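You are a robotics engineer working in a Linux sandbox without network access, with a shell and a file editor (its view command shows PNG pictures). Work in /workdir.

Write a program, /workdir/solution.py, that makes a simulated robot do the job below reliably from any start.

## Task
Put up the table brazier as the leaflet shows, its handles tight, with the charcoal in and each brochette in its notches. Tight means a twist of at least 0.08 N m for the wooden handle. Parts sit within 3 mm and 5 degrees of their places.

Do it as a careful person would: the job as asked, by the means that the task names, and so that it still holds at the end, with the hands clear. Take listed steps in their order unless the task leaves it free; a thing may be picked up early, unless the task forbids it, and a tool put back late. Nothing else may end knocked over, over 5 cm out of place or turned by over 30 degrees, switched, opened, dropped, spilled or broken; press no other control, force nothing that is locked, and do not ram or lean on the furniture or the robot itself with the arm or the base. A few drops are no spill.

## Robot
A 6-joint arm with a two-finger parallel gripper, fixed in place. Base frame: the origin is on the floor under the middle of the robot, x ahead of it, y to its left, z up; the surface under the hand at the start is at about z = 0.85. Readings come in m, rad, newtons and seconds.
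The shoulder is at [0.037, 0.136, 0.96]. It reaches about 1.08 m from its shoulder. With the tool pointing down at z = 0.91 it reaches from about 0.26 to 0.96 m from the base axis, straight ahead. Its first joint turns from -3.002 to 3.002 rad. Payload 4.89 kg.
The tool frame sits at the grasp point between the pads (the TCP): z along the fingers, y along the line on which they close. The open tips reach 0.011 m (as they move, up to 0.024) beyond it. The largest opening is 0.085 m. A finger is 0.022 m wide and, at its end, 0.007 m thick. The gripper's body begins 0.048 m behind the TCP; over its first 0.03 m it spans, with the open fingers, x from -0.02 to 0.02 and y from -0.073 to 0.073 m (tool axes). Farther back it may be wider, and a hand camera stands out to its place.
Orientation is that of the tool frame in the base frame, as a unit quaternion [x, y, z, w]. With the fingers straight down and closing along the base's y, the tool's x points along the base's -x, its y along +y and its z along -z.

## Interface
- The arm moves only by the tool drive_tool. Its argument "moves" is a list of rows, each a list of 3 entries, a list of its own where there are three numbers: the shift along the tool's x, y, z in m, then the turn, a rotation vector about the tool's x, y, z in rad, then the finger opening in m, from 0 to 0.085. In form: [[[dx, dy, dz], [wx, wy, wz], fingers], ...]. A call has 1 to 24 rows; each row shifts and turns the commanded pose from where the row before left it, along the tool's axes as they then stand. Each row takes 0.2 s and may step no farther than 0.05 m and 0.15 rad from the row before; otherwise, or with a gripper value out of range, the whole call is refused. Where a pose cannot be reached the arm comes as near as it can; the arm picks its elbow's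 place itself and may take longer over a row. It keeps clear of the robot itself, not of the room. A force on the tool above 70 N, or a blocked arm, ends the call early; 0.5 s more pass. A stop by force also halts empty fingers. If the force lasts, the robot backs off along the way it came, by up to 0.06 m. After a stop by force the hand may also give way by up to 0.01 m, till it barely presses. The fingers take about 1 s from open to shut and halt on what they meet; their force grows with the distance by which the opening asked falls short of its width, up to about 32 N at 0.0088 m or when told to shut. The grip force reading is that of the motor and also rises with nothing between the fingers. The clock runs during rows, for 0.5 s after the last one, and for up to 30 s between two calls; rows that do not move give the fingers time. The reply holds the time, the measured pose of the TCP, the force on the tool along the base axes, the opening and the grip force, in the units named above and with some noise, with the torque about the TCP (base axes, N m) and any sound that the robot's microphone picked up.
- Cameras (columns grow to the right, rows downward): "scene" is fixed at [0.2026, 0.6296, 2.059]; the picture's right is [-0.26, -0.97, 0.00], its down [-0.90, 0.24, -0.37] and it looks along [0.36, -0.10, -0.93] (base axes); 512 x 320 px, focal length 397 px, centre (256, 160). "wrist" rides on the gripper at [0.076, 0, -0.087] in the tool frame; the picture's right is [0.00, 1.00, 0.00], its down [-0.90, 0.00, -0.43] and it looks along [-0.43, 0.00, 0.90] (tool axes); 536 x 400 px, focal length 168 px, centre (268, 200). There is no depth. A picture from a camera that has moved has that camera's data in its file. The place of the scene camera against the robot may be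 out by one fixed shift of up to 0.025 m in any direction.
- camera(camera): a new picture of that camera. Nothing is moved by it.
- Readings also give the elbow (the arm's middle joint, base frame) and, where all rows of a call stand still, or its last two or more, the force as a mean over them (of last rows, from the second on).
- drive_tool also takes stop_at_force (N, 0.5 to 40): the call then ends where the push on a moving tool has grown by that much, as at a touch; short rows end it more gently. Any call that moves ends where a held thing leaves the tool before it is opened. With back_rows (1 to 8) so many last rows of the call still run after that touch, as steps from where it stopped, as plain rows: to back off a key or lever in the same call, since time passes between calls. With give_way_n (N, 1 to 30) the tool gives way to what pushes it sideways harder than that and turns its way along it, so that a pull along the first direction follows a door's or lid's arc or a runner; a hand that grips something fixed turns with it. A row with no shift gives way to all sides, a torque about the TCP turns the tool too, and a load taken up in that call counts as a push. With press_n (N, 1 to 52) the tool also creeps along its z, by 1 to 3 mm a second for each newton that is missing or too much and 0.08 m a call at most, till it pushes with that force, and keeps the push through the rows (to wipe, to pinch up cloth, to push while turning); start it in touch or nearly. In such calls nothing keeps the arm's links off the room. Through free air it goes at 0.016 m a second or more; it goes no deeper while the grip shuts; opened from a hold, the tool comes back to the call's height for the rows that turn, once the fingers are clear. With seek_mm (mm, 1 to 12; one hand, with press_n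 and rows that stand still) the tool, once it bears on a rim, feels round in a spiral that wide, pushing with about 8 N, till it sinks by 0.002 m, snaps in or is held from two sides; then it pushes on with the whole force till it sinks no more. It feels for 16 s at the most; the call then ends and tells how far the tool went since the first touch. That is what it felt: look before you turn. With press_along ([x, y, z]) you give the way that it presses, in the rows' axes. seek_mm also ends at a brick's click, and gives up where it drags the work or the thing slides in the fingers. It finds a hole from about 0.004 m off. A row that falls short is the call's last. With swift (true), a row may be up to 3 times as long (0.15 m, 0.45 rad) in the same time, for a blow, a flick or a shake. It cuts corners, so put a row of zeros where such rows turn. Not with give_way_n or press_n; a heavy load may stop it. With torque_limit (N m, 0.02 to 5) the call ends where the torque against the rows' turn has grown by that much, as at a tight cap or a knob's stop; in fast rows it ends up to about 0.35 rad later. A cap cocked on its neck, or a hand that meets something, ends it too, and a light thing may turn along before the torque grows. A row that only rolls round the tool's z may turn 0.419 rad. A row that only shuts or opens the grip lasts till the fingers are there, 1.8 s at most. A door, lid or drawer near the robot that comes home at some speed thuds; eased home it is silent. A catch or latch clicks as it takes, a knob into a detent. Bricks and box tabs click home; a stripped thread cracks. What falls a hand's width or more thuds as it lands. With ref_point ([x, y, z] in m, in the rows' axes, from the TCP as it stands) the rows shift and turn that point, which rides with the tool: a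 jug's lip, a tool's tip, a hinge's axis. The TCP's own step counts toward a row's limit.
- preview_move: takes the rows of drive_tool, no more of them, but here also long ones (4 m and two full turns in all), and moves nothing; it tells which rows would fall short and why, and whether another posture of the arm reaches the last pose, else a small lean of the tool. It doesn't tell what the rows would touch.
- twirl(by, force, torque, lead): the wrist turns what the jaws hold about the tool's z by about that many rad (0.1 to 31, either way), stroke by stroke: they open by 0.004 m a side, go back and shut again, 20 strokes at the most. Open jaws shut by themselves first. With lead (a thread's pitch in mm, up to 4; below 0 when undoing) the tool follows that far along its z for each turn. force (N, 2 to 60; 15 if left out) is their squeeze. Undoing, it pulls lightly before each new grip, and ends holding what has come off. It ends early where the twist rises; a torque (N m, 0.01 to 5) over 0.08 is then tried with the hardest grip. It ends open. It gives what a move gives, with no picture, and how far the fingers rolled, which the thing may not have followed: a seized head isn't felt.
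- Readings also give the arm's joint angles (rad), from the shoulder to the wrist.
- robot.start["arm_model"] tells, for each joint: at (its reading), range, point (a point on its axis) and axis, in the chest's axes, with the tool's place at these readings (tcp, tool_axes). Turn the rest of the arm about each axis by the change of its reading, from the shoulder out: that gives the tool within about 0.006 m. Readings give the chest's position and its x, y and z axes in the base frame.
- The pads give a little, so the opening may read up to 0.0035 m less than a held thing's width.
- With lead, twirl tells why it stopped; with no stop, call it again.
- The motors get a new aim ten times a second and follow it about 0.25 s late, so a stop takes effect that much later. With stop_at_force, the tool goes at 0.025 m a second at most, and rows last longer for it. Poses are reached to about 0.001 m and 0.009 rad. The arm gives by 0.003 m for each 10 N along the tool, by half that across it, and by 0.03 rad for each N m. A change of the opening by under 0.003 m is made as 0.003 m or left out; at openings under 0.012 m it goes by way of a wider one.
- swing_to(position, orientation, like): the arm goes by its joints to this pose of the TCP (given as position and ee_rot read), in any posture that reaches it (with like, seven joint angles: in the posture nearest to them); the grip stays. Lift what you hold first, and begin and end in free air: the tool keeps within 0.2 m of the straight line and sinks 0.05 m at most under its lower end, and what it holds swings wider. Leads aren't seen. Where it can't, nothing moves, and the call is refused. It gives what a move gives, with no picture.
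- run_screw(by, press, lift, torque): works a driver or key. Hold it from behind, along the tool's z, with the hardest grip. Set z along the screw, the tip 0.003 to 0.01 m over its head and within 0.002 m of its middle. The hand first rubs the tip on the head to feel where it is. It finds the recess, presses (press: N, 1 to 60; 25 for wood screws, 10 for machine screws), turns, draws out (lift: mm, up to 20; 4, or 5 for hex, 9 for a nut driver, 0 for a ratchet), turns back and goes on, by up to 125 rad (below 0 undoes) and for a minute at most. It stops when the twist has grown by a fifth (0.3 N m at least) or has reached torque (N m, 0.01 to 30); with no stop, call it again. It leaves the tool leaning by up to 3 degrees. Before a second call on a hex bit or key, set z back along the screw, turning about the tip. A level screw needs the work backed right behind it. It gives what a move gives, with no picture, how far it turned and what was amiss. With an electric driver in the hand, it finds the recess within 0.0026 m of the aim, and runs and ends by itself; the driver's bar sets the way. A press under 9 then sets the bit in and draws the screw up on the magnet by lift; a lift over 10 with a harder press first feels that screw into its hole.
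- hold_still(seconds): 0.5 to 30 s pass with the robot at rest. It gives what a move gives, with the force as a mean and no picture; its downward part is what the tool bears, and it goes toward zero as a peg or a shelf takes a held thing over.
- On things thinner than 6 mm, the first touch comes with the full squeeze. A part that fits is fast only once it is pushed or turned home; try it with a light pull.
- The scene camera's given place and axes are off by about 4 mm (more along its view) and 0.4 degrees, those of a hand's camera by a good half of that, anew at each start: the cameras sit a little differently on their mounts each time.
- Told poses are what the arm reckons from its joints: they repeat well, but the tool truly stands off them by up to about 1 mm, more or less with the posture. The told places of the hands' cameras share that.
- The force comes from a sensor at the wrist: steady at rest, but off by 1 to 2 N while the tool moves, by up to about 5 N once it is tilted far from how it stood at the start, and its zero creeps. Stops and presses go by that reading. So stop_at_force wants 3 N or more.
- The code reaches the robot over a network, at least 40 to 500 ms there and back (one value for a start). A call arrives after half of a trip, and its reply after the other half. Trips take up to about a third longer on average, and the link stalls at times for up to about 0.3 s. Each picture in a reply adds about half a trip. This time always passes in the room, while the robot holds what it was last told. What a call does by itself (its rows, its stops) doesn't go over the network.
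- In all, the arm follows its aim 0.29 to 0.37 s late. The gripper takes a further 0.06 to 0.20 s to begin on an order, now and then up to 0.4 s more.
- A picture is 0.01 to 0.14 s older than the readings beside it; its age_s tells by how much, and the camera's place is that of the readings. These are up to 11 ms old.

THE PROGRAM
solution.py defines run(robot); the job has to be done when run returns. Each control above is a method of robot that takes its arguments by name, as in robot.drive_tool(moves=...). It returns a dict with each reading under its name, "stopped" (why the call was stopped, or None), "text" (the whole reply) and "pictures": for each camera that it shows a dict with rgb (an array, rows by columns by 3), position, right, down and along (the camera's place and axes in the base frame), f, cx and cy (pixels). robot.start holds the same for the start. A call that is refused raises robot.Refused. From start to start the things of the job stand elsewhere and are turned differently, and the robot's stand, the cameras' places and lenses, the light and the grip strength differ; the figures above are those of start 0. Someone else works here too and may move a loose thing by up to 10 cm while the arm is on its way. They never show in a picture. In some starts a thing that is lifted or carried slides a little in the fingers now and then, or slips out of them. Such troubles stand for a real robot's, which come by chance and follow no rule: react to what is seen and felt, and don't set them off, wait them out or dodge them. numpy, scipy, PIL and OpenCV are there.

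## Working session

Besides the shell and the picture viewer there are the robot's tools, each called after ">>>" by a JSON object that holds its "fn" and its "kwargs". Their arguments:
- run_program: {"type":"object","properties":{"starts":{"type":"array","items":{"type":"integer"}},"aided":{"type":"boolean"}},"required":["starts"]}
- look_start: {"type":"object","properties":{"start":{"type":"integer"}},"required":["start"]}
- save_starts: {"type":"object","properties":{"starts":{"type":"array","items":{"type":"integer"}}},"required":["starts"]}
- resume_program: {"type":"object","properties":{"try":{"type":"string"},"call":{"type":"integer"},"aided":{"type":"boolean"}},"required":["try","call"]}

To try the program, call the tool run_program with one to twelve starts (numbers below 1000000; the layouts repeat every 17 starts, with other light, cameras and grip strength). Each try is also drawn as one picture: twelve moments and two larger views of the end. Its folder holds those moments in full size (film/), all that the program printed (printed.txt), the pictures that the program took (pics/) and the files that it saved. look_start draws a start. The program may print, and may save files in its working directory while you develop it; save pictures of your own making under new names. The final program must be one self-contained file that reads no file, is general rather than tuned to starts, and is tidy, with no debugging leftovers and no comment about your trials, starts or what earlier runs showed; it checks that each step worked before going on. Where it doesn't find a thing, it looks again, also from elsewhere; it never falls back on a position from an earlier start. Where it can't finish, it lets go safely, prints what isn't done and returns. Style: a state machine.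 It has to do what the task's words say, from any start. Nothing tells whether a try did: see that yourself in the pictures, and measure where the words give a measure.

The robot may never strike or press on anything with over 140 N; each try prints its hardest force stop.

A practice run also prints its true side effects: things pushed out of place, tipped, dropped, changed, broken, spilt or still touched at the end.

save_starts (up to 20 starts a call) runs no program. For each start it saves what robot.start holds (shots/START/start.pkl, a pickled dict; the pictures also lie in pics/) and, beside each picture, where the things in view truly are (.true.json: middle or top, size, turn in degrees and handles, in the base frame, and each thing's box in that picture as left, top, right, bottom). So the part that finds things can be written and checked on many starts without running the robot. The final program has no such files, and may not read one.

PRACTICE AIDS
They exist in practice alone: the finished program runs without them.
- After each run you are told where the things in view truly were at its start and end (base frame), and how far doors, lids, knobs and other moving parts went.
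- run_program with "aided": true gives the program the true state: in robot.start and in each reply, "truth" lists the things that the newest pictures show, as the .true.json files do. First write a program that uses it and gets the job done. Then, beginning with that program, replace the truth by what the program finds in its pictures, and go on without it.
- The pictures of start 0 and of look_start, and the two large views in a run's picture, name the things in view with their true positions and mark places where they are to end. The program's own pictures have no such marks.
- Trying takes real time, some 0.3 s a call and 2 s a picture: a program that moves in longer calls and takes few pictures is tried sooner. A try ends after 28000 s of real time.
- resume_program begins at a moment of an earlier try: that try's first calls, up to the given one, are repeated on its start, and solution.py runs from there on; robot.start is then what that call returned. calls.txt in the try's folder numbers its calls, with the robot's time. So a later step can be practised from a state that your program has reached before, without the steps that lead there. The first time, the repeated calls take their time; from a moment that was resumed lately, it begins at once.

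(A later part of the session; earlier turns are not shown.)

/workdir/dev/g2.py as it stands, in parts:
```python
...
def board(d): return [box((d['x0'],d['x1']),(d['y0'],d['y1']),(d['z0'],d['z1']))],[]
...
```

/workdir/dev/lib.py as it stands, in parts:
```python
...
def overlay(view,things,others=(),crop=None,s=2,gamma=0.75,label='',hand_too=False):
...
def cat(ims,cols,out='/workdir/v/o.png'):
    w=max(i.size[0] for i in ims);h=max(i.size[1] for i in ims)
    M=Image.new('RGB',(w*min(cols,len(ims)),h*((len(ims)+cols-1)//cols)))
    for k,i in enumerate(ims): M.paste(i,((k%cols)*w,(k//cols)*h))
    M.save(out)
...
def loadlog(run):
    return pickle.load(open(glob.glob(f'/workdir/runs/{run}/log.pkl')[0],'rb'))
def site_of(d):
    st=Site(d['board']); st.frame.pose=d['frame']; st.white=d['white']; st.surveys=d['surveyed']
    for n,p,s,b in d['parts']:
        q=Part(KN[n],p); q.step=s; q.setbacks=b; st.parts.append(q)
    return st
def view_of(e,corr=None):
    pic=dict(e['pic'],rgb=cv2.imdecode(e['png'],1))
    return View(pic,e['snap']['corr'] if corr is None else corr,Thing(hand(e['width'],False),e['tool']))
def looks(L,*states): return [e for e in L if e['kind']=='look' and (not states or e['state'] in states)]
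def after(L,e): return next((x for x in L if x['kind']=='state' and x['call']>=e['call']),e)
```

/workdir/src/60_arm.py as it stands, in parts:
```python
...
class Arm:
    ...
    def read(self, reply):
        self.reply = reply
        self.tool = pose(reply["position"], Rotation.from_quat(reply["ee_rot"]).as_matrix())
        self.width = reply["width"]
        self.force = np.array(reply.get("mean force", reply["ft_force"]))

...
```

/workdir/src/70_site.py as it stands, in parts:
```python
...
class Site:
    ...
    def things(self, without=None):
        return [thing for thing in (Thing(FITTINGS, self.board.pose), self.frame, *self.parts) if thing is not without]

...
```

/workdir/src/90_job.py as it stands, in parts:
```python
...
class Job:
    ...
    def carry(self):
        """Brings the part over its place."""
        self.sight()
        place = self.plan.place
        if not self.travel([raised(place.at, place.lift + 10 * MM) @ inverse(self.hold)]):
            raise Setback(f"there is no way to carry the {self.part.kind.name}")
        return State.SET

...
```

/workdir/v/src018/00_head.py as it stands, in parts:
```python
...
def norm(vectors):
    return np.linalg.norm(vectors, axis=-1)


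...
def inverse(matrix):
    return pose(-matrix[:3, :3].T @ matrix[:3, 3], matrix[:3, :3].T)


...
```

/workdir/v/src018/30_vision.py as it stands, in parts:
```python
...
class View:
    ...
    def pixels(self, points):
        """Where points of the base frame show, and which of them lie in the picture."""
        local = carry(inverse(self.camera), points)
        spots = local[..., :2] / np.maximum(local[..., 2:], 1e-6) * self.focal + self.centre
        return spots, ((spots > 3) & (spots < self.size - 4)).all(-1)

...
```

```bash
cd /workdir; cat src/90_job.py; cat dev/hook.py dev/drop.py
```

```text
# ---------------------------------------------------------------- the job

FREE_STRIDE, LADEN_STRIDE, NEAR_STRIDE = 0.045, 0.028, 0.008
TOUCH = 4  # newtons
TWIST = 0.2  # newton metres
PITCH = 1.25  # millimetres
MOST_OFFSET, MOST_TILT = 2.6 * MM, 4.3 * DEG  # of a part in its place
MOST_SETBACKS, MOST_PLANS = 11, 24  # for any one step
SURVEYS = (((-0.13, 0.04), (-0.42, -0.21, 0, 0.22, 0.46), 0.26, 0),
           ((-0.25, -0.08, 0.1), (-0.5, -0.3, -0.1, 0.1, 0.3, 0.52), 0.22, 2.6),
           ((-0.22, -0.04, 0.13), (-0.45, -0.27, -0.09, 0.09, 0.27, 0.45), 0.2, -1.5))


class Setback(Exception):
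    """Something did not go as planned."""


class Lost(Setback):
    """A part is not where it should be."""


class Cornered(Setback):
    """A part lies where the fingers cannot get round it."""


State = enum.Enum("State", "LOCATE CALIBRATE SURVEY CHOOSE SEARCH EXAMINE DRAG PICK CARRY SET TIGHTEN RELEASE "
                           "CHECK RECOVER REVIEW FINISH DONE")


class Job:
    """The state machine; each state has a method of its name that returns the next state."""

    def __init__(self, robot):
        self.robot = robot
        self.arm = Arm(robot)
        self.home = self.arm.tool
        self.site = None
        self.step = None
        self.part = None
        self.plan = None
        self.taken = None
        self.hold = None
        self.views = []
        self.failed = []
        self.doubted = []
        self.reviews = {FIRST_BROCHETTE: (CHARCOAL, END, NOTCHED_SIDE), None: BROCHETTES}
        self.setbacks = collections.Counter()
        self.plans = collections.Counter()

    # ------------------------------------------------------------ moving and looking

    def route(self):
        if self.hold is None:
            return Route(self.arm.chain, self.site.room(), self.arm.opening)
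        return Route(self.arm.chain, self.site.room(self.part), self.arm.width, Thing(self.part.shape, self.hold))

    def planner(self):
        return Planner(self.arm.chain, self.site.room(self.part), self.part.kind, self.failed)

    def move(self, path, stride, **options):
        if not self.arm.follow(path, stride, **options):
            raise Setback(f"the arm did not get through ({self.arm.reply['stopped'] or 'out of reach'})")

    def travel(self, tools):
        """Goes round everything to the first of the tool poses that can be reached; tells if there was one."""
        route = self.route()
        legs = next(filter(None, (route.plan(self.arm.aim, tool) for tool in tools)), [])
        for leg in legs:
            self.move(leg, FREE_STRIDE if self.hold is None else LADEN_STRIDE)
        return bool(legs)

    def look_at(self, points, distance, earlier=(), yaw=None):
        """A list with a view of the points from a new side, or an empty one if there is no way to get it."""
        eyes = [view.eye for view in earlier]
        tools = viewpoints(self.route(), self.arm.opening, self.arm.aim, points, distance, eyes, yaw)
        return [self.arm.look()] if self.travel(itertools.islice(tools, 8)) else []

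    def look_over(self, at, xs, ys, distance=0.26, yaw=0):
        """Views from above of patches of the table, along the axes of a pose on the board."""
        patches = [grid(at @ shift(x, y, 0.01), (-0.08, 0.08), (-0.12, 0.12), 0.04)
                   for k, x in enumerate(xs) for y in ys[::(-1) ** k]]
        views = [view for patch in patches for view in self.look_at(patch, distance, yaw=yaw)]
        if not views:
            raise Setback("there is no view of that part of the table")
        return views

    def study(self, part, earlier=()):
        """Two close views of a part, each from a new side."""
        points = carry(part.pose, part.shape.skin)
        views = []
        for _ in range(2):
            views += self.look_at(points[::max(1, len(points) // 60)], 0.135 + 0.35 * part.shape.radius, [*earlier, *views])
        if not views:
            raise Setback(f"there is no view of the {part.kind.name}")
        return views

    # ------------------------------------------------------------ getting to know the work place

    def locate(self):
        """Finds the board in the scene picture, then the frame with the hand camera."""
        self.arm.grip(WIDE_OPEN)
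        scene = View(self.robot.camera(camera="scene")["pictures"]["scene"])
        guesses = board_guesses(scene)[:3]
        self.site = Site(guesses[self.setbacks[None] % len(guesses)][1])
        self.views = self.look_over(self.site.board.pose, (-0.03,), (-0.08, 0.08))
        if not self.site.find_frame(self.views, 0.06):
            raise Setback("the frame is not to be seen")
        return State.CALIBRATE

    def calibrate(self):
        """Fits the frame and the camera's mount together; a touch on the frame's floor gives the height."""
        arm, frame, views = self.arm, self.site.frame, self.views
        for y, yaw in ((-0.07, 0), (-0.07, 2.2), (0.07, 0.4), (0.07, -1.8)):
            views += self.look_at(grid(frame.pose @ shift(0, y, 0.002), (-0.05, 0.05), (-0.08, 0.08), 0.02), 0.17, yaw=yaw)
        self.site.lay(fit(FRAME, frame.pose, views, (), belief(10, (0.02, 0.02, 3)), recalibrate=True))
        arm.grip(0.03)
        touch = frame.pose @ shift(-0.02, -0.02, fingertip(arm.opening)) @ DOWNWARD
        if not self.travel([raised(touch, 0.015)]) or arm.feel(raised(touch, -0.015), TOUCH, 1 * MM):
            raise Setback("the frame's floor was not felt")
        rise = arm.tool[2, 3] - fingertip(arm.width) - frame.pose[2, 3]
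        self.move([raised(touch, 0.05)], LADEN_STRIDE)
        for view in views:
            view.camera = view.camera @ inverse(CAMERA_MOUNT) @ shift(z=-rise) @ CAMERA_MOUNT
        firmness = belief((10, 10, 0.05), (0.02, 0.02, 3))
        self.site.lay(fit(FRAME, raised(frame.pose, rise), views, (), firmness, recalibrate=True))
        arm.correction = inverse(views[0].told) @ views[0].camera
        return State.SURVEY

    def survey(self):
        """Looks over the whole board and the table round it for the loose parts, each time from elsewhere."""
        site = self.site
        self.arm.grip(WIDE_OPEN)
        xs, ys, distance, yaw = SURVEYS[site.surveys % len(SURVEYS)]
        views = self.look_over(site.board.pose, xs, ys, distance, yaw)
        site.surveys += 1
        site.take_white(views)
        site.audit(views)
        for kind in KINDS:
            site.find(kind, views, grid(site.board.pose, (-0.36, 0.24), (-0.62, 0.68), 4 * MM))
        return State.CHOOSE

    def search(self):
        """Looks for a part round where it was last, and else all over the table."""
        site, lost = self.site, self.part
        if lost is None:
            return State.SURVEY
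        site.parts.remove(lost)
        self.part = None
        self.arm.grip(WIDE_OPEN)
        around = pose((*lost.middle[:2], site.board.pose[2, 3]), site.board.pose[:3, :3])
        views = self.look_over(around, (-0.07, 0.07), (-0.08, 0.08), 0.22)
        site.find(lost.kind, views, grid(around, (-0.17, 0.17), (-0.17, 0.17), 4 * MM))
        return State.SURVEY if site.missing(lost.kind) else State.CHOOSE

    # ------------------------------------------------------------ one part after the other

    def choose(self):
        """Takes the first step that is not done, and the handiest part for it."""
        self.step = next(iter(self.site.undone()), None)
        if self.step in self.reviews:
            return State.REVIEW
        if self.step is None:
            return State.FINISH
        seat, kind = self.site.seat(self.step), STEPS[self.step].kind

        def effort(part):
            distance = part.misfit(seat)[0]
            return distance > 0.025, part.setbacks, part.tilt(seat) > 0.3, distance

        self.part = min((part for part in self.site.parts if part.kind is kind and part.step is None), key=effort, default=None)
        if self.part is None:
            raise Lost(f"one {kind.name} is missing")
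        return State.EXAMINE

    def examine(self):
        """Measures how the part lies and plans what to do with it."""
        part, seat = self.part, self.site.seat(self.step)
        self.plans[self.step] += 1
        if self.plans[self.step] > MOST_PLANS:
            return State.FINISH
        self.views = self.study(part)
        if self.site.measure(part, self.views, seat if part.misfit(seat)[0] < 6 * MM else None) < LEAST_MERIT:
            raise Lost(f"the {part.kind.name} is not where it was")
        self.plan = self.planner().plan(part.pose, seat, part.kind.rests)
        if self.plan.cost == np.inf:
            raise Cornered(f"there is no way to take the {part.kind.name}")
        return State.PICK

    def drag(self):
        """Presses lightly on the part with the shut fingers and slides it to where there is more room."""
        arm, part = self.arm, self.part
        drags = list(itertools.islice(self.planner().drags(part.pose), 3))
        if not drags:
            raise Setback(f"there is no way to shift the {part.kind.name}")
        tool, way = drags[(part.setbacks - 1) % len(drags)]
        arm.grip(0)
        if not self.travel([raised(tool, APPROACH)]) or arm.feel(raised(tool, -4 * MM), TOUCH):
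            raise Setback(f"the fingers do not get onto the {part.kind.name}")
        start = arm.tool[:3, 3]
        arm.follow([pose(way) @ arm.aim], 3 * MM, press_n=5)
        part.pose = pose(0.93 * (arm.tool[:3, 3] - start) * (1, 1, 0)) @ part.pose
        self.move([raised(arm.tool, APPROACH)], NEAR_STRIDE)
        arm.grip(0.04)
        return State.EXAMINE

    def pick(self):
        """Comes up to the part, makes sure that it is still there, grips it and lifts it."""
        arm, part, grasp, stand = self.arm, self.part, self.plan.grasp, self.plan.pick
        part.pose = stand.at
        arm.grip(stand.opening)
        if not self.travel([backed_off(stand.tool)]):
            raise Setback(f"there is no way to the {part.kind.name}")
        if not self.site.confirm(part, arm.look(), self.views):
            raise Setback(f"the {part.kind.name} has been moved")
        tool = part.pose @ grasp.reach
        self.move([backed_off(tool, 0.8 * APPROACH), tool], 3 * MM, stop_at_force=7)
        arm.trim(tool)
        self.hold = self.taken = nudge(between(arm.tool, tool) * (1, 0, 1, 0, 1, 0)) @ inverse(grasp.tool)
        arm.grip(max(grasp.width - part.kind.squeeze, 0))
        if grasp.tip is not None:
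            self.move([part.pose @ grasp.tip @ grasp.tool], 3 * MM)
        self.check_grip()
        if part.kind is KNOB and self.site.on_stud(part):
            arm.twirl(by=-28, lead=-PITCH)
            arm.grip(0)
        self.move([raised(arm.aim, stand.lift + 6 * MM)], NEAR_STRIDE)
        return State.CARRY

    def holding(self):
        width = self.plan.grasp.width
        return max(width - 4.5 * MM, self.arm.opening + 1.2 * MM) < self.arm.width < width + 2.5 * MM

    def check_grip(self):
        if not self.holding():
            raise Setback(f"the {self.part.kind.name} is not in the fingers")

    def sight(self):
        """Looks at the part in the fingers and corrects the hold; returns where the part has to go."""
        self.check_grip()
        site, view, place = self.site, self.arm.look(), self.plan.place.at
        self.hold = site.held(self.part, self.taken, self.arm.width, view)
        self.part.pose = self.arm.tool @ self.hold
        return site.drift(site.bearer(self.step)[0], view) @ place if self.plan.final else place

    def carry(self):
        """Brings the part over its place."""
        self.sight()
        place = self.plan.place
        if not self.travel([raised(place.at, place.lift + 10 * MM) @ inverse(self.hold)]):
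            raise Setback(f"there is no way to carry the {self.part.kind.name}")
        return State.SET

    def lower(self, target):
        """Lines the held part up over the target and lowers it till it rests; returns how high it stays."""
        arm, seated = self.arm, target @ inverse(self.hold)
        self.move([raised(seated, self.plan.place.lift)], NEAR_STRIDE)
        arm.trim(raised(seated, self.plan.place.lift))
        if arm.feel(raised(arm.aim, seated[2, 3] + 10 * MM - arm.tool[2, 3]), TOUCH, 3 * MM):
            arm.trim(raised(seated, 10 * MM))
        arm.feel(raised(arm.aim, seated[2, 3] - 1.5 * MM - arm.tool[2, 3]), TOUCH, 1 * MM)
        self.check_grip()
        return arm.tool[2, 3] - seated[2, 3]

    def set(self):
        """Sets the part down; if it catches on the way, lifts it and looks at it again."""
        arm, part = self.arm, self.part
        for _ in range(3):
            target = self.sight()
            height = self.lower(target)
            if height < part.kind.snag or not self.plan.final:
                part.pose = target
                return State.TIGHTEN if part.kind is KNOB and self.plan.final else State.RELEASE
            self.move([raised(arm.aim, self.plan.place.lift + 10 * MM - height)], NEAR_STRIDE)
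        raise Setback(f"the {part.kind.name} does not go into its place")

    def tighten(self):
        """Screws the handle down until its twist holds."""
        arm = self.arm
        for _ in range(3):
            arm.twirl(by=25, torque=TWIST, lead=PITCH)
            if "torque asked" in (arm.reply["stopped"] or ""):
                return State.RELEASE
        self.hold = None
        raise Setback("the handle does not get tight")

    def release(self):
        """Opens the fingers and draws them back."""
        arm = self.arm
        arm.grip(max(self.plan.place.opening, arm.opening))
        self.hold = None
        self.move([backed_off(arm.aim)], NEAR_STRIDE)
        return State.CHECK if self.plan.final else State.EXAMINE

    def check(self):
        """Looks whether the part has stayed in its place; a doubt is settled by more views."""
        site, part, views = self.site, self.part, []
        bearer = site.bearer(self.step)[0]
        for least in (SURE_MERIT, LEAST_MERIT):
            views += site.register(self.study(part, views))
            if bearer is not site.frame:
                site.follow(bearer, views)
            merit = site.measure(part, views, site.seat(self.step))
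            distance, angle = part.misfit(site.seat(self.step))
            leeway = MOST_OFFSET if part in self.doubted else min(part.kind.leeway + 0.3 * MM * part.setbacks, MOST_OFFSET)
            if merit > least and distance < leeway and angle < MOST_TILT:
                part.step, self.failed = self.step, []
                return State.CHOOSE
        if merit < LEAST_MERIT:
            raise Lost(f"the {part.kind.name} is gone from its place")
        raise Setback(f"the {part.kind.name} is off its place by {distance / MM:.1f} mm and {angle / DEG:.1f} degrees")

    # ------------------------------------------------------------ trouble, and the end

    def setback(self, state, trouble):
        """Counts a setback and picks the state that deals with it."""
        if state is State.FINISH:
            return State.DONE
        self.setbacks[self.step] += 1
        if self.part:
            self.part.setbacks += 1
        if state in (State.PICK, State.CARRY, State.SET):
            self.failed.append(self.plan)
        if self.setbacks[self.step] > MOST_SETBACKS:
            return State.FINISH
        if self.step is None:
            return State.LOCATE if state is State.CALIBRATE else state
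        return {Lost: State.SEARCH, Cornered: State.DRAG}.get(type(trouble), State.RECOVER)

    def recover(self):
        """Parks what the hand still holds on the table, or else gets the hand clear."""
        arm, part = self.arm, self.part
        if self.hold is not None and self.holding():
            parking = self.planner().parking(self.plan)
            if parking.cost < np.inf:
                self.plan = parking
                self.move([raised(arm.aim, 0.02)], NEAR_STRIDE)
                return State.CARRY
            self.put_down()
        dropped = self.hold is not None
        if dropped:
            part.pose = arm.tool @ self.hold
            arm.grip(self.plan.pick.opening)
            self.hold = None
        self.withdraw()
        if dropped:
            return State.SEARCH
        return State.CHOOSE if self.setbacks[self.step] % 3 else State.SURVEY

    def put_down(self):
        """Lowers what is held where it is, until it rests."""
        points = carry(self.arm.tool @ self.hold, self.part.shape.skin)
        self.arm.feel(raised(self.arm.aim, -self.site.room(self.part).above(points).min() - 1 * MM), TOUCH, 3 * MM)

    def withdraw(self):
        """Draws the hand back if it is close to anything."""
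        if self.site.room().clearance(carry(self.arm.tool, hand(self.arm.width).skin)) < 12 * MM:
            self.arm.follow([backed_off(self.arm.aim)], NEAR_STRIDE)

    def review(self):
        """Looks over the brazier before the brochettes cover it, and at the end; what seems to have
        moved is checked anew."""
        site = self.site
        self.arm.grip(WIDE_OPEN)
        views = site.register(self.look_over(site.frame.pose, (-0.06, 0.03), (-0.07, 0.07), 0.2))
        for part in site.parts:
            if part.kind in self.reviews[self.step] and part.step is not None and part not in self.doubted:
                seat = site.seat(part.step)
                merit = site.measure(part, views, seat)
                distance, angle = part.misfit(seat)
                if merit < LEAST_MERIT or distance > MOST_OFFSET or angle > MOST_TILT:
                    self.doubted.append(part)
                    self.part, self.step, part.step = part, part.step, None
                    return State.CHECK
        del self.reviews[self.step]
        return State.CHOOSE

    def finish(self):
        """Lets go, takes the hand away and tells what is not done."""
        if self.hold is not None:
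            self.put_down()
            self.arm.grip(self.plan.place.opening)
            self.hold = None
        undone = self.site.undone() if self.site else range(len(STEPS))
        print("not done: " + ", ".join(STEPS[step].kind.name for step in undone) if undone else "the brazier is put up")
        if self.site:
            self.withdraw()
            self.travel([raised(self.arm.aim, 0.08), self.home])
        return State.DONE


def run(robot):
    job = Job(robot)
    state = State.LOCATE
    while state is not State.DONE:
        try:
            state = getattr(job, state.name.lower())()
        except (Setback, robot.Refused, np.linalg.LinAlgError) as trouble:
            print(f"{state.name.lower()}: {trouble}")
            state = job.setback(state, trouble)


# ======== dev hook
import pickle,time,base64,zlib
np.set_printoptions(precision=1,suppress=True,linewidth=170)
LOG=[]; VERB=[]
def say(*a): VERB.append(' '.join(str(x) for x in a))
class Counted:
    def __init__(s,r): s._r=r; s.calls=CALL0; s.start=r.start; s.Refused=r.Refused; s.truth=r.start.get('truth')
    def __getattr__(s,n):
        f=getattr(s._r,n)
        def g(**k):
            s.calls+=1; rep=f(**k)
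            if rep.get('truth'): s.truth=rep['truth']
            if n!='camera' and rep.get('stopped'): say('   stop',s.calls,rep['stopped'][:45],np.array(rep['ft_force']))
            if n=='twirl': say('   twirl',rep.get('fingers rolled'),rep.get('strokes'),rep['position'][2],rep['wrist_torque'])
            if n!='camera' and 'ound' in rep['text'] : say('   text',s.calls,rep['text'][-200:])
            return rep
        return g
def truth_near(robot,p):
    c=[x for x in robot.truth or [] if p.kind.name in x['name'] and norm(np.array(x['centre'])-p.middle)<0.025]
    return min(c,key=lambda x:norm(np.array(x['centre'])-p.middle),default=None)
def snap(job):
    st=job.site
    if st is None: return None
    return dict(board=st.board.pose,frame=st.frame.pose,white=st.white,surveyed=st.surveys,corr=job.arm.correction,aim=job.arm.aim,opening=job.arm.opening,
        parts=[(p.kind.name,p.pose,p.step,p.setbacks) for p in st.parts],part=st.parts.index(job.part) if job.part in st.parts else None,step=job.step,hold=job.hold,taken=job.taken,
        plan=job.plan and job.plan.grasp and (job.plan.cost,tuple(job.plan.grasp),tuple(job.plan.pick),tuple(job.plan.place),job.plan.final))
def restore(job,d):
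    K={k.name:k for k in KINDS}; st=job.site=Site(d['board']); st.frame.pose=d['frame']; st.white=d['white']; st.surveys=d['surveyed']
    job.arm.correction=d['corr']; job.arm.aim=d['aim']; job.arm.opening=d['opening']
    for n,p,s,b in d['parts']:
        q=Part(K[n],p); q.step=s; q.setbacks=b; st.parts.append(q)
    job.part=None if d['part'] is None else st.parts[d['part']]; job.step=d['step']; job.hold=d['hold']; job.taken=d.get('taken',d['hold'])
    if d['plan']: c,g,a,b,f=d['plan']; job.plan=Plan(c,next((x for k in ([job.part.kind] if job.part else KINDS) for x in k.grasps if np.allclose(x.reach,g[1]) and x.width==g[2]),Grasp(*g)),Stand(*a),Stand(*b),f)
RESUME=None; STOP=None; CALL0=0
def run(robot):
    t0=time.time(); robot=Counted(robot); job=Job(robot); state=State.LOCATE; cur=[state]
    if RESUME:
        name,d=pickle.loads(zlib.decompress(base64.b64decode(RESUME))); restore(job,d); state=State[name]
    look=job.arm.look
    def logged():
        pic=robot.camera(camera='wrist')['pictures']['wrist']; a=job.arm
        LOG.append(dict(kind='look',call=robot.calls,state=cur[0].name,pic={k:v for k,v in pic.items() if k!='rgb'},png=cv2.imencode('.png',np.asarray(pic['rgb']))[1],tool=a.tool,width=a.width,snap=snap(job),truth=robot.truth))
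        return View(pic,a.correction,Thing(hand(a.width,whole=False),a.tool))
    job.arm.look=logged
    held=Site.held
    def err(p):
        tr=truth_near(robot,p); f=job.site.frame.pose[:3,3]; off=np.r_[np.round((f[:2]-(.642,.365))/.025)*.025+(.642,.365),.892]-f
        return '' if tr is None else 'err %s t%s'%((p.middle+off-tr['centre'])*1e3,tr['tilt'])
    def held2(s,part,taken,width,view):
        r=held(s,part,taken,width,view); d=between(inverse(taken),inverse(r)); P=job.arm.tool@r
        say('   held',robot.calls,d[:3]*1e3,d[3:5]/DEG,'sup %.2f w %.1f f %.0f'%(support(part.shape,P,[view],s.things(part)),width*1e3,job.arm.reply['finger_force']),err(Part(part.kind,P)))
        return r
    Site.held=held2
    lower=job.lower
    def lower2(target):
        h=lower(target); P=job.arm.tool@job.hold; say('   lower',robot.calls,'h %.1f'%(h*1e3),'drift',(target[:3,3]-job.plan.place.at[:3,3])*1e3,'off',(P[:2,3]-target[:2,3])*1e3); return h
    job.lower=lower2
    try:
        while state is not State.DONE:
            cur[0]=state; LOG.append(dict(kind='state',call=robot.calls,state=state.name,snap=snap(job)))
            if STOP and STOP(job,state): break
            was=state
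            try: state=getattr(job,state.name.lower())()
            except (Setback,robot.Refused) as e:
                print(robot.calls,'step',job.step,state.name,str(e)[:110]); say('!!',robot.calls,state.name,e); state=job.setback(state,e) if hasattr(job,'setback') else State.RECOVER
                continue
            p=job.part
            if was is State.EXAMINE:
                pl=job.plan; say(robot.calls,'step',job.step,p.kind.name,carry(inverse(job.site.board.pose),p.middle)*1e3,'tilt %.0f'%(angle_between(p.pose[:3,2],EZ)/DEG),'merit %.2f'%job.site.merit(p.kind,p.pose,job.views,job.site.things(p)),'plan %.1f lean %d final %d'%(pl.cost,angle_between(pl.pick.tool[:3,2],-EZ)/DEG,pl.final),err(p),'t %.0f'%(time.time()-t0))
            if was is State.CHECK:
                seat=job.site.frame.pose@STEPS[job.step].seat; FR0=shift(*np.round((job.site.frame.pose[:2,3]-(.642,.365))/.025)*.025+(.642,.365),.892); tr=truth_near(robot,p); fr=FR0
                say('   check',robot.calls,(p.middle-carry(seat,p.shape.middle))*1e3,'%.1f'%(p.misfit(seat)[1]/DEG),'grate' if p.kind is CHARCOAL else '',(job.site.seat(job.step)[:2,3]-seat[:2,3])*1e3 if p.kind is CHARCOAL else '','true',tr and (np.array(tr['centre'])-carry(fr@STEPS[job.step].seat,p.shape.middle))*1e3,tr and tr.get('tilt'))
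            if was is State.REVIEW: say('review',robot.calls,state.name,job.step,[(q.step,round(q.misfit(job.site.seat(q.step))[0]*1e3,1),round(q.misfit(job.site.seat(q.step))[1]/DEG)) for q in job.site.parts if q.step is not None and q.step>1 and (q.step>13)==(p.kind in BROCHETTES)])
            if was is State.DRAG: say('drag',robot.calls)
            if was is State.SURVEY: say('survey',robot.calls,[(k.name,job.site.missing(k)) for k in KINDS if job.site.missing(k)],job.site.frame.pose[:3,3]*1e3,'t %.0f'%(time.time()-t0))
    finally:
        print('end',robot.calls,'undone',job.site and job.site.undone(),'t %.0f'%(time.time()-t0))
        pickle.dump(LOG,open('log.pkl','wb')); open('verbose.txt','w').write('\n'.join(VERB)+'\n')


# ======== dev: drop things on purpose at random moments
import random
_move=Job.move; _pick=Job.pick; _D=dict(seen=set(),left=None,rng=None)
def _pick2(self):
    r=_D['rng']=_D['rng'] or random.Random(repr(self.robot.start['position'])+SEED); _D['left']=None
    if self.step not in _D['seen'] and self.plan.final:
        _D['seen'].add(self.step)
        if r.random()<(PLATE if 8<=self.step<=11 else OTHER): _D['left']=r.choice([r.uniform(.015,.08),r.uniform(.05,.25),r.uniform(.05,.4)])
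    return _pick(self)
def _move2(self,path,stride,**o):
    if self.hold is None or _D['left'] is None: return _move(self,path,stride,**o)
    fine=[blend(a,b,k/8) for a,b in zip([self.arm.aim]+list(path),path) for k in range(1,9)]
    d=np.cumsum([norm(a[:3,3]-b[:3,3]) for a,b in zip([self.arm.aim]+fine,fine)])
    if d[-1]<_D['left']: _D['left']-=d[-1]; return _move(self,path,stride,**o)
    _move(self,fine[:int(np.searchsorted(d,_D['left']))+1],stride,**o); _D['left']=None
    a=self.arm; was=a.opening; at=carry(inverse(self.site.board.pose)@a.tool@self.hold,self.part.shape.middle)
    a.grip(a.width+.008); a.follow([raised(a.aim,.012)],.004); a.grip(was)
    raise Setback('DROP at %s'%(at*1e3).astype(int))
Job.move=_move2; Job.pick=_pick2
SEED='a'; PLATE=.6; OTHER=.1
```

```bash
cd /workdir; cat dev/lib.py; cat dev/ed.py; cat dev/res.py; cat dev/t41.py; for s in 1 4 7 8 10 14 15; do echo == $s; cut -c1-110 runs/024_start$s/printed.txt | head -40; done
```

```text
import glob,pickle,json,sys,time
for _f in sorted(glob.glob('/workdir/src/*.py')): exec(compile(open(_f).read(),_f,'exec'))
from PIL import Image, ImageDraw
np.set_printoptions(precision=4,suppress=True,linewidth=170)
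def overlay(view,things,others=(),crop=None,s=2,gamma=0.75,label='',hand_too=False):
    I=Image.fromarray((255*(np.clip(view.image,0,255)/255.)**gamma).astype('u1'))
    crop=crop or (0,0,*I.size); I=I.crop(crop); I=I.resize((int(I.size[0]*s),int(I.size[1]*s)),Image.BICUBIC); d=ImageDraw.Draw(I)
    def dots(P,col):
        for u,w in (view.pixels(P)[0]+.5-crop[:2])*s: d.rectangle([u-.4,w-.4,u+.4,w+.4],fill=col)
    for t in things:
        tr=Tracing(t.shape,t.pose,view,[o for o in others if o is not t]); dots(carry(t.pose,tr.points),'cyan')
    if hand_too:
        g=view.gripper; dots(carry(g.pose,g.shape.shown(carry(inverse(g.pose),view.eye))[0]),'yellow')
    d.text((3,3),label,fill='red'); return I
def cat(ims,cols,out='/workdir/v/o.png'):
    w=max(i.size[0] for i in ims);h=max(i.size[1] for i in ims)
    M=Image.new('RGB',(w*min(cols,len(ims)),h*((len(ims)+cols-1)//cols)))
    for k,i in enumerate(ims): M.paste(i,((k%cols)*w,(k//cols)*h))
    M.save(out)
def oldview(f,corr=HOME):
    d=pickle.load(open(f,'rb')); return View(d['pic'],corr,Thing(hand(d.get('width',0.085),False),pose(d['p'],d['R'])))
def truth_of(s):
    tr=json.load(open(glob.glob(f'/workdir/shots/{s}/pics/*scene.true.json')[0])); return tr if isinstance(tr,list) else tr['things']
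def survey(s):
    d=pickle.load(open(f'/workdir/runs/009_start{s}/survey.pkl','rb'))
    vs=[View(v['pic'],HOME,Thing(hand(v['width'],False),v['tool'])) for v in d['views']]
    F=d['F'].copy(); dz=0.8922-F[2,3]; F[2,3]=0.8922; F[:3,:3]=np.eye(3)
    corr=inverse(CAMERA_MOUNT)@shift(z=-dz)@CAMERA_MOUNT
    for v in vs: v.camera=v.told@corr
    F=fit(FRAME,F,vs,(),belief((10,10,0.05),(0.02,0.02,3)),recalibrate=True)
    truth={}
    for v in d['views']:
        for t in v['truth']: truth[(t['name'],tuple(np.round(t['centre'],2)))]=t
    return F,[v for v,w in zip(vs,d['views']) if w['tag']=='S'],[v for v,w in zip(vs,d['views']) if w['tag']=='C'],list(truth.values())
KN={k.name:k for k in KINDS}
def loadlog(run):
    return pickle.load(open(glob.glob(f'/workdir/runs/{run}/log.pkl')[0],'rb'))
def site_of(d):
    st=Site(d['board']); st.frame.pose=d['frame']; st.white=d['white']; st.surveys=d['surveyed']
    for n,p,s,b in d['parts']:
        q=Part(KN[n],p); q.step=s; q.setbacks=b; st.parts.append(q)
    return st
def view_of(e,corr=None):
    pic=dict(e['pic'],rgb=cv2.imdecode(e['png'],1))
    return View(pic,e['snap']['corr'] if corr is None else corr,Thing(hand(e['width'],False),e['tool']))
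def looks(L,*states): return [e for e in L if e['kind']=='look' and (not states or e['state'] in states)]
def after(L,e): return next((x for x in L if x['kind']=='state' and x['call']>=e['call']),e)
def sub(f,a,b):
    s=open(f).read(); assert s.count(a)==1,(f,a,s.count(a)); open(f,'w').write(s.replace(a,b))
def cut(f,a,b,new):
    s=open(f).read(); i=s.index(a); j=s.index(b,i) if b else len(s); open(f,'w').write(s[:i]+new+s[j:])
HEAD,SHAPE,MODELS,VISION,KINDS,ROOM,SEARCH,ARM,SITE,PLAN,JOB=sorted(__import__('glob').glob('/workdir/src/*.py'))
HOOK='/workdir/dev/hook.py'
# res.py run call -> dev/resume.py ; prints the call to resume from (first state at or after call)
import pickle,sys,zlib,base64,glob
L=pickle.load(open(f'/workdir/runs/{sys.argv[1]}/log.pkl','rb'))
c=int(sys.argv[2]); want=sys.argv[3] if len(sys.argv)>3 else None
e=next(e for e in L if e['kind']=='state' and e['call']>=c and want in (None,e['state']))
open('/workdir/dev/resume.py','w').write('\nRESUME=%r\nCALL0=%d\n'%(base64.b64encode(zlib.compress(pickle.dumps((e['state'],e['snap'])))).decode(),e['call']))
print(e['call'],e['state'],e['snap']['step'])
exec(open('/workdir/dev/lib.py').read())
np.set_printoptions(precision=1)
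L=loadlog('018_start5')
S=[i for i,e in enumerate(L) if e['kind']=='state' and e['state'] in('SEARCH','SURVEY') and e['snap'] and e['snap']['step'] is not None][:0]
for i in S:
    j=next(k for k in range(i+1,len(L)) if L[k]['kind']=='state'); vs=[view_of(e) for e in L[i+1:j]]; st=site_of(L[j]['snap']); B=inverse(st.board.pose); t=time.time()
    n=len(st.parts); st.find(NOTCHED_SIDE,vs,grid(st.board.pose,(-.2,.2),(-.2,.2),4*MM))
    tr=[(carry(B,x['centre'])*1e3,x['tilt']) for e in L[i+1:j] for x in e['truth'] if x['name']=='notched side'][-2:]
    print(L[i]['state'],L[i]['call'],len(vs),[(carry(B,p.middle)*1e3,angle_between(p.pose[:3,2],EZ)/DEG,round(st.merit(p.kind,p.pose,nearest_views(vs,p.middle),st.things(p)),2)) for p in st.parts[n:]],tr,'%.0fs'%(time.time()-t))
ch=Chain(pickle.load(open('/workdir/shots/7/start.pkl','rb')))
L=loadlog('018_start7'); d=[e for e in L if e['snap']][-1]['snap']; st=site_of(d); p=st.parts[d['part']]; B=inverse(st.board.pose); print(carry(B,p.middle)*1e3)
P=Planner(ch,st.room(p),p.kind); t=time.time()
for tool,way in itertools.islice(P.drags(p.pose),3): print(carry(B,tool[:3,3])*1e3,tool[:3,2],way*1e3,'%.0fs'%(time.time()-t),P.plan(pose(way*.93)@p.pose,st.seat(9),p.kind.rests).cost)
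== 1
111 step 2 CARRY DROP at [-191 -121   74]
377 step 10 CHECK the notched side is gone from its place
424 step 10 SET the notched side does not go into its place
475 step 10 SET the notched side does not go into its place
493 step 10 EXAMINE the notched side is not where it was
575 step 11 CARRY DROP at [-92 188 123]
592 step 11 EXAMINE there is no way to take the notched side
596 step 11 DRAG the fingers do not get onto the notched side
641 step 11 EXAMINE there is no way to take the notched side
644 step 11 DRAG the fingers do not get onto the notched side
649 step 11 EXAMINE there is no way to take the notched side
652 step 11 DRAG the fingers do not get onto the notched side
657 step 11 EXAMINE there is no way to take the notched side
660 step 11 DRAG the fingers do not get onto the notched side
706 step 11 EXAMINE there is no way to take the notched side
710 step 11 DRAG the fingers do not get onto the notched side
715 step 11 EXAMINE there is no way to take the notched side
not done: notched side, handle, handle, kefta brochette, chicken brochette, pepper brochette, pepper brochette
end 716 undone [11, 12, 13, 14, 15, 16, 17, 18, 19] t 3321
== 4
141 step 3 CARRY DROP at [-123  -62   57]
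308 step 8 PICK DROP at [-67 207  50]
388 step 10 CARRY DROP at [  92 -108   71]
434 step 10 CHECK the notched side is off its place by 2.3 mm and 0.1 degrees
464 step 11 EXAMINE there is no way to take the notched side
471 step 11 EXAMINE there is no view of the notched side
477 step 11 EXAMINE the notched side is not where it was
496 step 11 PICK the notched side has been moved
510 step 11 PICK the notched side is not in the fingers
526 step 11 EXAMINE the notched side is not where it was
538 step 11 EXAMINE the notched side is not where it was
557 step 11 PICK the notched side is not in the fingers
573 step 11 EXAMINE the notched side is not where it was
591 step 11 PICK the arm did not get through (stopped in row 5: the force on the tool changed by as much as wa
596 step 11 EXAMINE the notched side is not where it was
610 step 11 EXAMINE there is no way to take the notched side
not done: notched side, handle, handle, kefta brochette, chicken brochette, pepper brochette, pepper brochette
end 611 undone [11, 12, 13, 14, 15, 16, 17, 18, 19] t 2889
== 7
91 step 0 CHECK the ash pan is off its place by 1.3 mm and 0.2 degrees
269 step 6 CARRY DROP at [-118  -72   84]
354 step 8 CARRY DROP at [-11 119 120]
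435 step 9 CARRY DROP at [-100  278   75]
528 step 10 CARRY DROP at [ 32 -66 158]
611 step 10 SET the notched side does not go into its place
629 step 10 EXAMINE the notched side is not where it was
642 step 10 EXAMINE there is no way to take the notched side
646 step 10 DRAG the fingers do not get onto the notched side
651 step 10 EXAMINE the notched side is not where it was
703 step 10 EXAMINE there is no way to take the notched side
703 step 10 DRAG there is no way to shift the notched side
709 step 10 EXAMINE there is no way to take the notched side
709 step 10 DRAG there is no way to shift the notched side
714 step 10 EXAMINE there is no way to take the notched side
718 step 10 DRAG the fingers do not get onto the notched side
not done: notched side, notched side, handle, handle, kefta brochette, chicken brochette, pepper brochette, pe
end 720 undone [10, 11, 12, 13, 14, 15, 16, 17, 18, 19] t 3576
== 8
55 step 0 CARRY the arm did not get through (stopped in row 13: the held thing left the tool; the commanded po
137 step 2 CARRY DROP at [-118  -95   42]
328 step 8 CARRY DROP at [-67 188  71]
374 step 9 PICK the arm did not get through (stopped in row 17: the force on the tool changed by as much as wa
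380 step 9 EXAMINE there is no way to take the end plate
390 step 9 EXAMINE there is no way to take the end plate
465 step 10 CARRY DROP at [83 91 96]
540 step 11 CHOOSE one notched side is missing
597 step 11 CARRY the arm did not get through (stopped in row 11: the held thing left the tool; the commanded 
613 step 11 EXAMINE there is no way to take the notched side
616 step 11 DRAG the fingers do not get onto the notched side
621 step 11 EXAMINE there is no way to take the notched side
625 step 11 DRAG the fingers do not get onto the notched side
654 step 11 EXAMINE there is no way to take the notched side
657 step 11 DRAG the fingers do not get onto the notched side
662 step 11 EXAMINE there is no way to take the notched side
665 step 11 DRAG the fingers do not get onto the notched side
670 step 11 EXAMINE there is no way to take the notched side
674 step 11 DRAG the fingers do not get onto the notched side
not done: notched side, handle, handle, kefta brochette, chicken brochette, pepper brochette, pepper brochette
end 676 undone [11, 12, 13, 14, 15, 16, 17, 18, 19] t 3201
== 10
48 step 0 PICK the ash pan has been moved
109 step 1 PICK the arm did not get through (stopped in row 7: the held thing left the tool; the commanded pos
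217 step 4 CARRY DROP at [13 61 87]
269 step 4 CHECK the briquette is off its place by 6.5 mm and 76.3 degrees
303 step 4 CARRY the arm did not get through (stopped in row 15: the held thing left the tool; the commanded p
345 step 5 EXAMINE the briquette is not where it was
440 step 6 CARRY DROP at [-107   76   64]
576 step 9 CARRY DROP at [ -81 -206   54]
643 step 9 CHECK the end plate is off its place by 1.9 mm and 0.3 degrees
686 step 10 CARRY DROP at [ 101 -119   88]
741 step 11 CARRY DROP at [100 120  98]
744 step 11 SEARCH there is no view of that part of the table
744 step 11 CHOOSE one notched side is missing
744 step 11 SURVEY there is no view of that part of the table
744 step 11 CHOOSE one notched side is missing
744 step 11 SURVEY there is no view of that part of the table
744 step 11 SURVEY there is no view of that part of the table
744 step 11 CHOOSE one notched side is missing
744 step 11 SURVEY there is no view of that part of the table
744 step 11 SURVEY there is no view of that part of the table
744 step 11 CHOOSE one notched side is missing
744 step 11 SURVEY there is no view of that part of the table
not done: notched side, handle, handle, kefta brochette, chicken brochette, pepper brochette, pepper brochette
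end 744 undone [11, 12, 13, 14, 15, 16, 17, 18, 19] t 3516
== 14
278 step 8 PICK DROP at [-68 207  45]
372 step 10 CARRY DROP at [ 100 -120   71]
441 step 11 CARRY DROP at [101 119  91]
485 step 11 CHECK the notched side is off its place by 2.4 mm and 0.1 degrees
557 step 12 CARRY DROP at [-201 -146   46]
613 step 13 CARRY the arm did not get through (stopped in row 7: the held thing left the tool; the commanded p
885 step 19 CARRY the arm did not get through (stopped in row 12: the held thing left the tool; the commanded 
936 step 19 CHOOSE one kefta brochette is missing
975 step 19 CHOOSE one kefta brochette is missing
996 step 19 CHOOSE one kefta brochette is missing
1035 step 19 CHOOSE one kefta brochette is missing
1074 step 19 CHOOSE one kefta brochette is missing
1095 step 19 CHOOSE one kefta brochette is missing
1134 step 19 CHOOSE one kefta brochette is missing
1173 step 19 CHOOSE one kefta brochette is missing
1194 step 19 CHOOSE one kefta brochette is missing
1233 step 19 CHOOSE one kefta brochette is missing
1272 step 19 CHOOSE one kefta brochette is missing
not done: kefta brochette
end 1273 undone [19] t 5078
== 15
47 step 0 PICK the ash pan has been moved
359 step 10 CARRY DROP at [ 75  81 118]
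436 step 11 CHOOSE one notched side is missing
493 step 11 CARRY the arm did not get through (stopped in row 6: the held thing left the tool; the commanded p
508 step 11 EXAMINE there is no way to take the notched side
513 step 11 DRAG the fingers do not get onto the notched side
541 step 11 EXAMINE the notched side is not where it was
555 step 11 EXAMINE there is no way to take the notched side
559 step 11 DRAG the fingers do not get onto the notched side
564 step 11 EXAMINE there is no way to take the notched side
567 step 11 DRAG the fingers do not get onto the notched side
595 step 11 EXAMINE there is no way to take the notched side
599 step 11 DRAG the fingers do not get onto the notched side
604 step 11 EXAMINE there is no way to take the notched side
not done: notched side, handle, handle, kefta brochette, chicken brochette, pepper brochette, pepper brochette
end 605 undone [11, 12, 13, 14, 15, 16, 17, 18, 19] t 2935
```

```bash
cd /workdir; cat > dev/t42.py <<'E'
exec(open('/workdir/dev/lib.py').read())
np.set_printoptions(precision=1)
ims=[]
for s,c in ((4,463),(4,476),(4,609),(7,641),(7,702),(8,612),(15,507),(1,591)):
    L=loadlog(f'024_start{s}'); E=[e for e in looks(L,'EXAMINE') if e['call']<=c+1]; e=E[-1]; d=after(L,e)['snap']; st=site_of(d); v=view_of(e)
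    p=st.parts[d['part']] if d['part'] is not None else site_of(e['snap']).parts[e['snap']['part']]
    B=inverse(st.board.pose); u,w=v.pixels(p.middle)[0]; u=int(np.clip(u,170,366)); w=int(np.clip(w,120,280))
    ims.append(overlay(v,[p],st.things(p),crop=(u-170,w-120,u+170,w+120),s=1.3,label=f'{s} {e["call"]}'))
    print(s,e['call'],carry(B,p.middle)*1e3,'normal',(B@p.pose)[:3,1]*100,'up',(B@p.pose)[:3,2]*100,[(carry(B,x['centre'])*1e3,x['tilt'],x.get('turn')) for x in e['truth'] if x['name']=='notched side'])
cat(ims,4)
E
python3 dev/t42.py
```

```text
4 464 [ 90.3 -66.9  -2.1] normal [  2.7   0.8 100. ] up [-100.     0.5    2.7] [(array([51.4,  0.3, 60.1]), 0, None), (array([  73.4, -109.7,   26.1]), 33, None)]
4 477 [113.3 -52.5  -2. ] normal [  2.7   0.8 100. ] up [-100.     0.5    2.7] [(array([51.4,  0.3, 60.1]), 0, None), (array([  73.4, -109.7,   26.1]), 33, None)]
4 610 [ 87.7 -61.4   1.9] normal [-0.9 -5.8 99.8] up [-100.    -2.5   -1.1] [(array([51.4,  0.3, 60.1]), 0, None), (array([  74.4, -109.7,   25.1]), 36, None)]
7 642 [-139.8  280.5   -3.6] normal [-26.2   0.1  96.5] up [96.5  0.1 26.2] [(array([-140. ,  280.8,   -3.7]), 76, None), (array([ 35.9, -24.2,  71.3]), 57, None)]
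7 703 [136.2   2.7  11.3] normal [24.9 -0.4 96.9] up [-74.5  63.8  19.4] [(array([-140. ,  280.8,   -3.7]), 76, None), (array([135.9,   3.7,  12.3]), 79, None)]
8 613 [ 70.7 154.   15.1] normal [25.8  3.8 96.6] up [ 60.3  77.5 -19.1] [(array([ 71.6, 154.3,  14.8]), 101, None), (array([45.7,  0.3, 59.8]), 3, None)]
15 508 [-84.8 186.9  13.5] normal [ -3.1 -23.9  97.1] up [-42.   88.4  20.4] [(array([-122.9,  170.8,    6.6]), 82, None), (array([49.4,  1.1, 59.6]), 3, None)]
1 592 [-130.1  173.4   -1.4] normal [-31.1   0.2  95. ] up [-95.   -0.1 -31.1] [(array([50. ,  0.5, 59.3]), 0, None), (array([-130.1,  173.4,   -2.7]), 107, None)]
```

View /workdir/v/o.png

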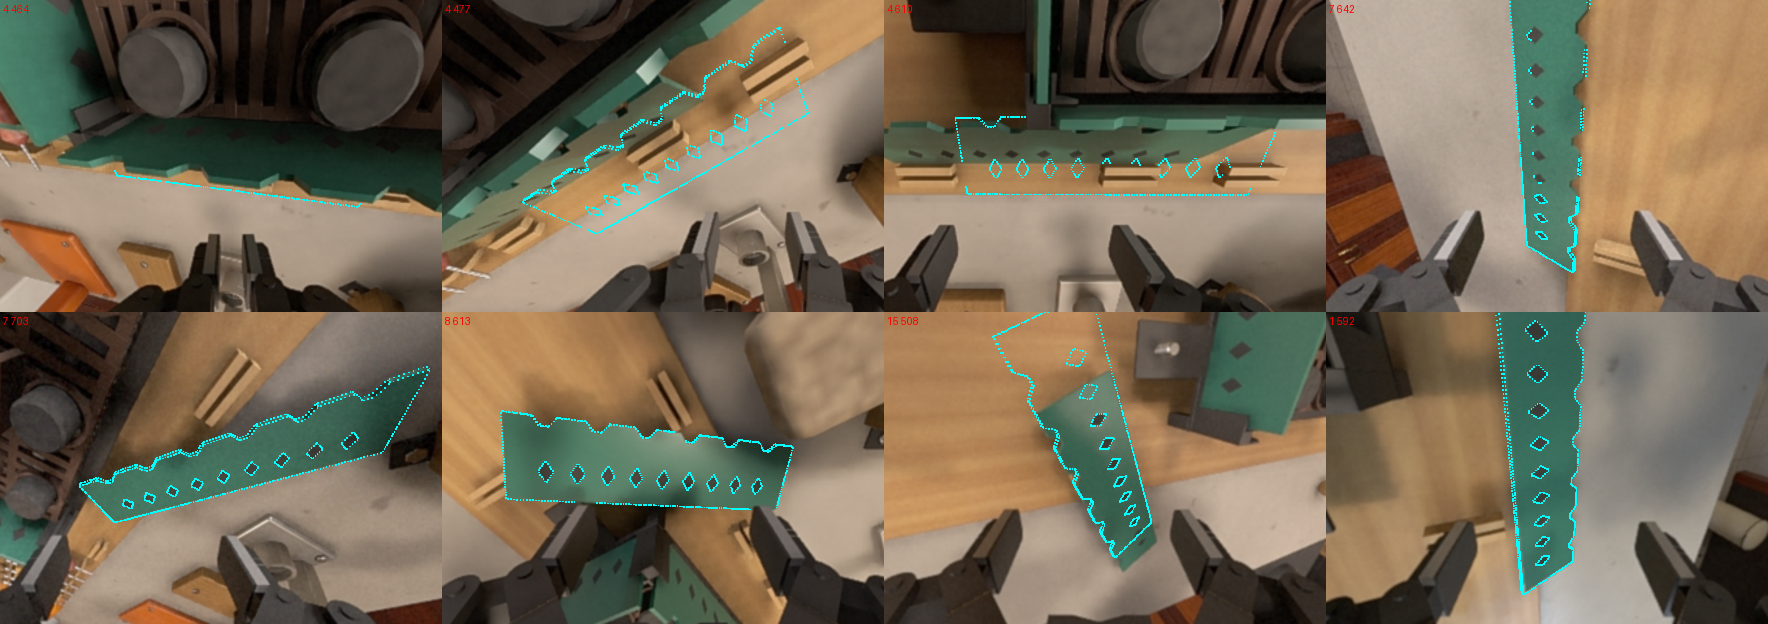

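```bash
cd /workdir; cat > dev/t43.py <<'E'
exec(open('/workdir/dev/lib.py').read())
np.set_printoptions(precision=1)
print(open('/workdir/runs/024_start6/printed.txt').read()[-900:])
ims=[]
for s,c in ((14,886),(6,None)):
    L=loadlog(f'024_start{s}'); S=[e for e in L if e['kind']=='state' and e['state']=='SEARCH' and e['snap']['step']>13][0]; c=S['call']
    E=[e for e in looks(L,'SEARCH') if c<e['call']<c+16]; st=site_of(S['snap']); B=inverse(st.board.pose)
    tr=[x for e in E for x in e['truth'] if 'kefta' in x['name']]
    print(s,c,carry(B,st.parts[S['snap']['part']].middle)*1e3,{(tuple((carry(B,x['centre'])*1e3).astype(int)),x['tilt']) for x in tr})
    x=min(tr,key=lambda x:norm(np.array(x['centre'])-st.parts[S['snap']['part']].middle))
    for e in E[:4]:
        v=view_of(e); u,w=v.pixels(np.array(x['centre']))[0]; u=int(np.clip(u,120,416)); w=int(np.clip(w,100,300))
        ims.append(overlay(v,[],crop=(u-120,w-100,u+120,w+100),s=1.6,label=f'{s} {e["call"]}'))
cat(ims,4)
E
python3 dev/t43.py
```

```text
138 step 3 CARRY DROP at [-145  -69   31]
154 step 3 EXAMINE the briquette is not where it was
284 step 7 SET the briquette is not in the fingers
345 step 8 CARRY DROP at [-69 181  76]
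453 step 10 CARRY DROP at [ 52   3 164]
511 step 11 CARRY DROP at [ 101 -119   98]
826 step 19 CARRY DROP at [  39 -111  124]
841 step 19 EXAMINE the kefta brochette is not where it was
888 step 19 CHOOSE one kefta brochette is missing
933 step 19 EXAMINE the kefta brochette is not where it was
961 step 19 CHOOSE one kefta brochette is missing
1000 step 19 CHOOSE one kefta brochette is missing
1039 step 19 CHOOSE one kefta brochette is missing
1064 step 19 EXAMINE the kefta brochette is not where it was
the brazier is put up
end 1109 undone [] t 4546

14 887 [ 30.9 -57.7 136.8] {((np.int64(-21), np.int64(-85), np.int64(84)), 0)}
6 828 [  39.5 -111.2  136.6] {((np.int64(-20), np.int64(-85), np.int64(84)), 0)}
```

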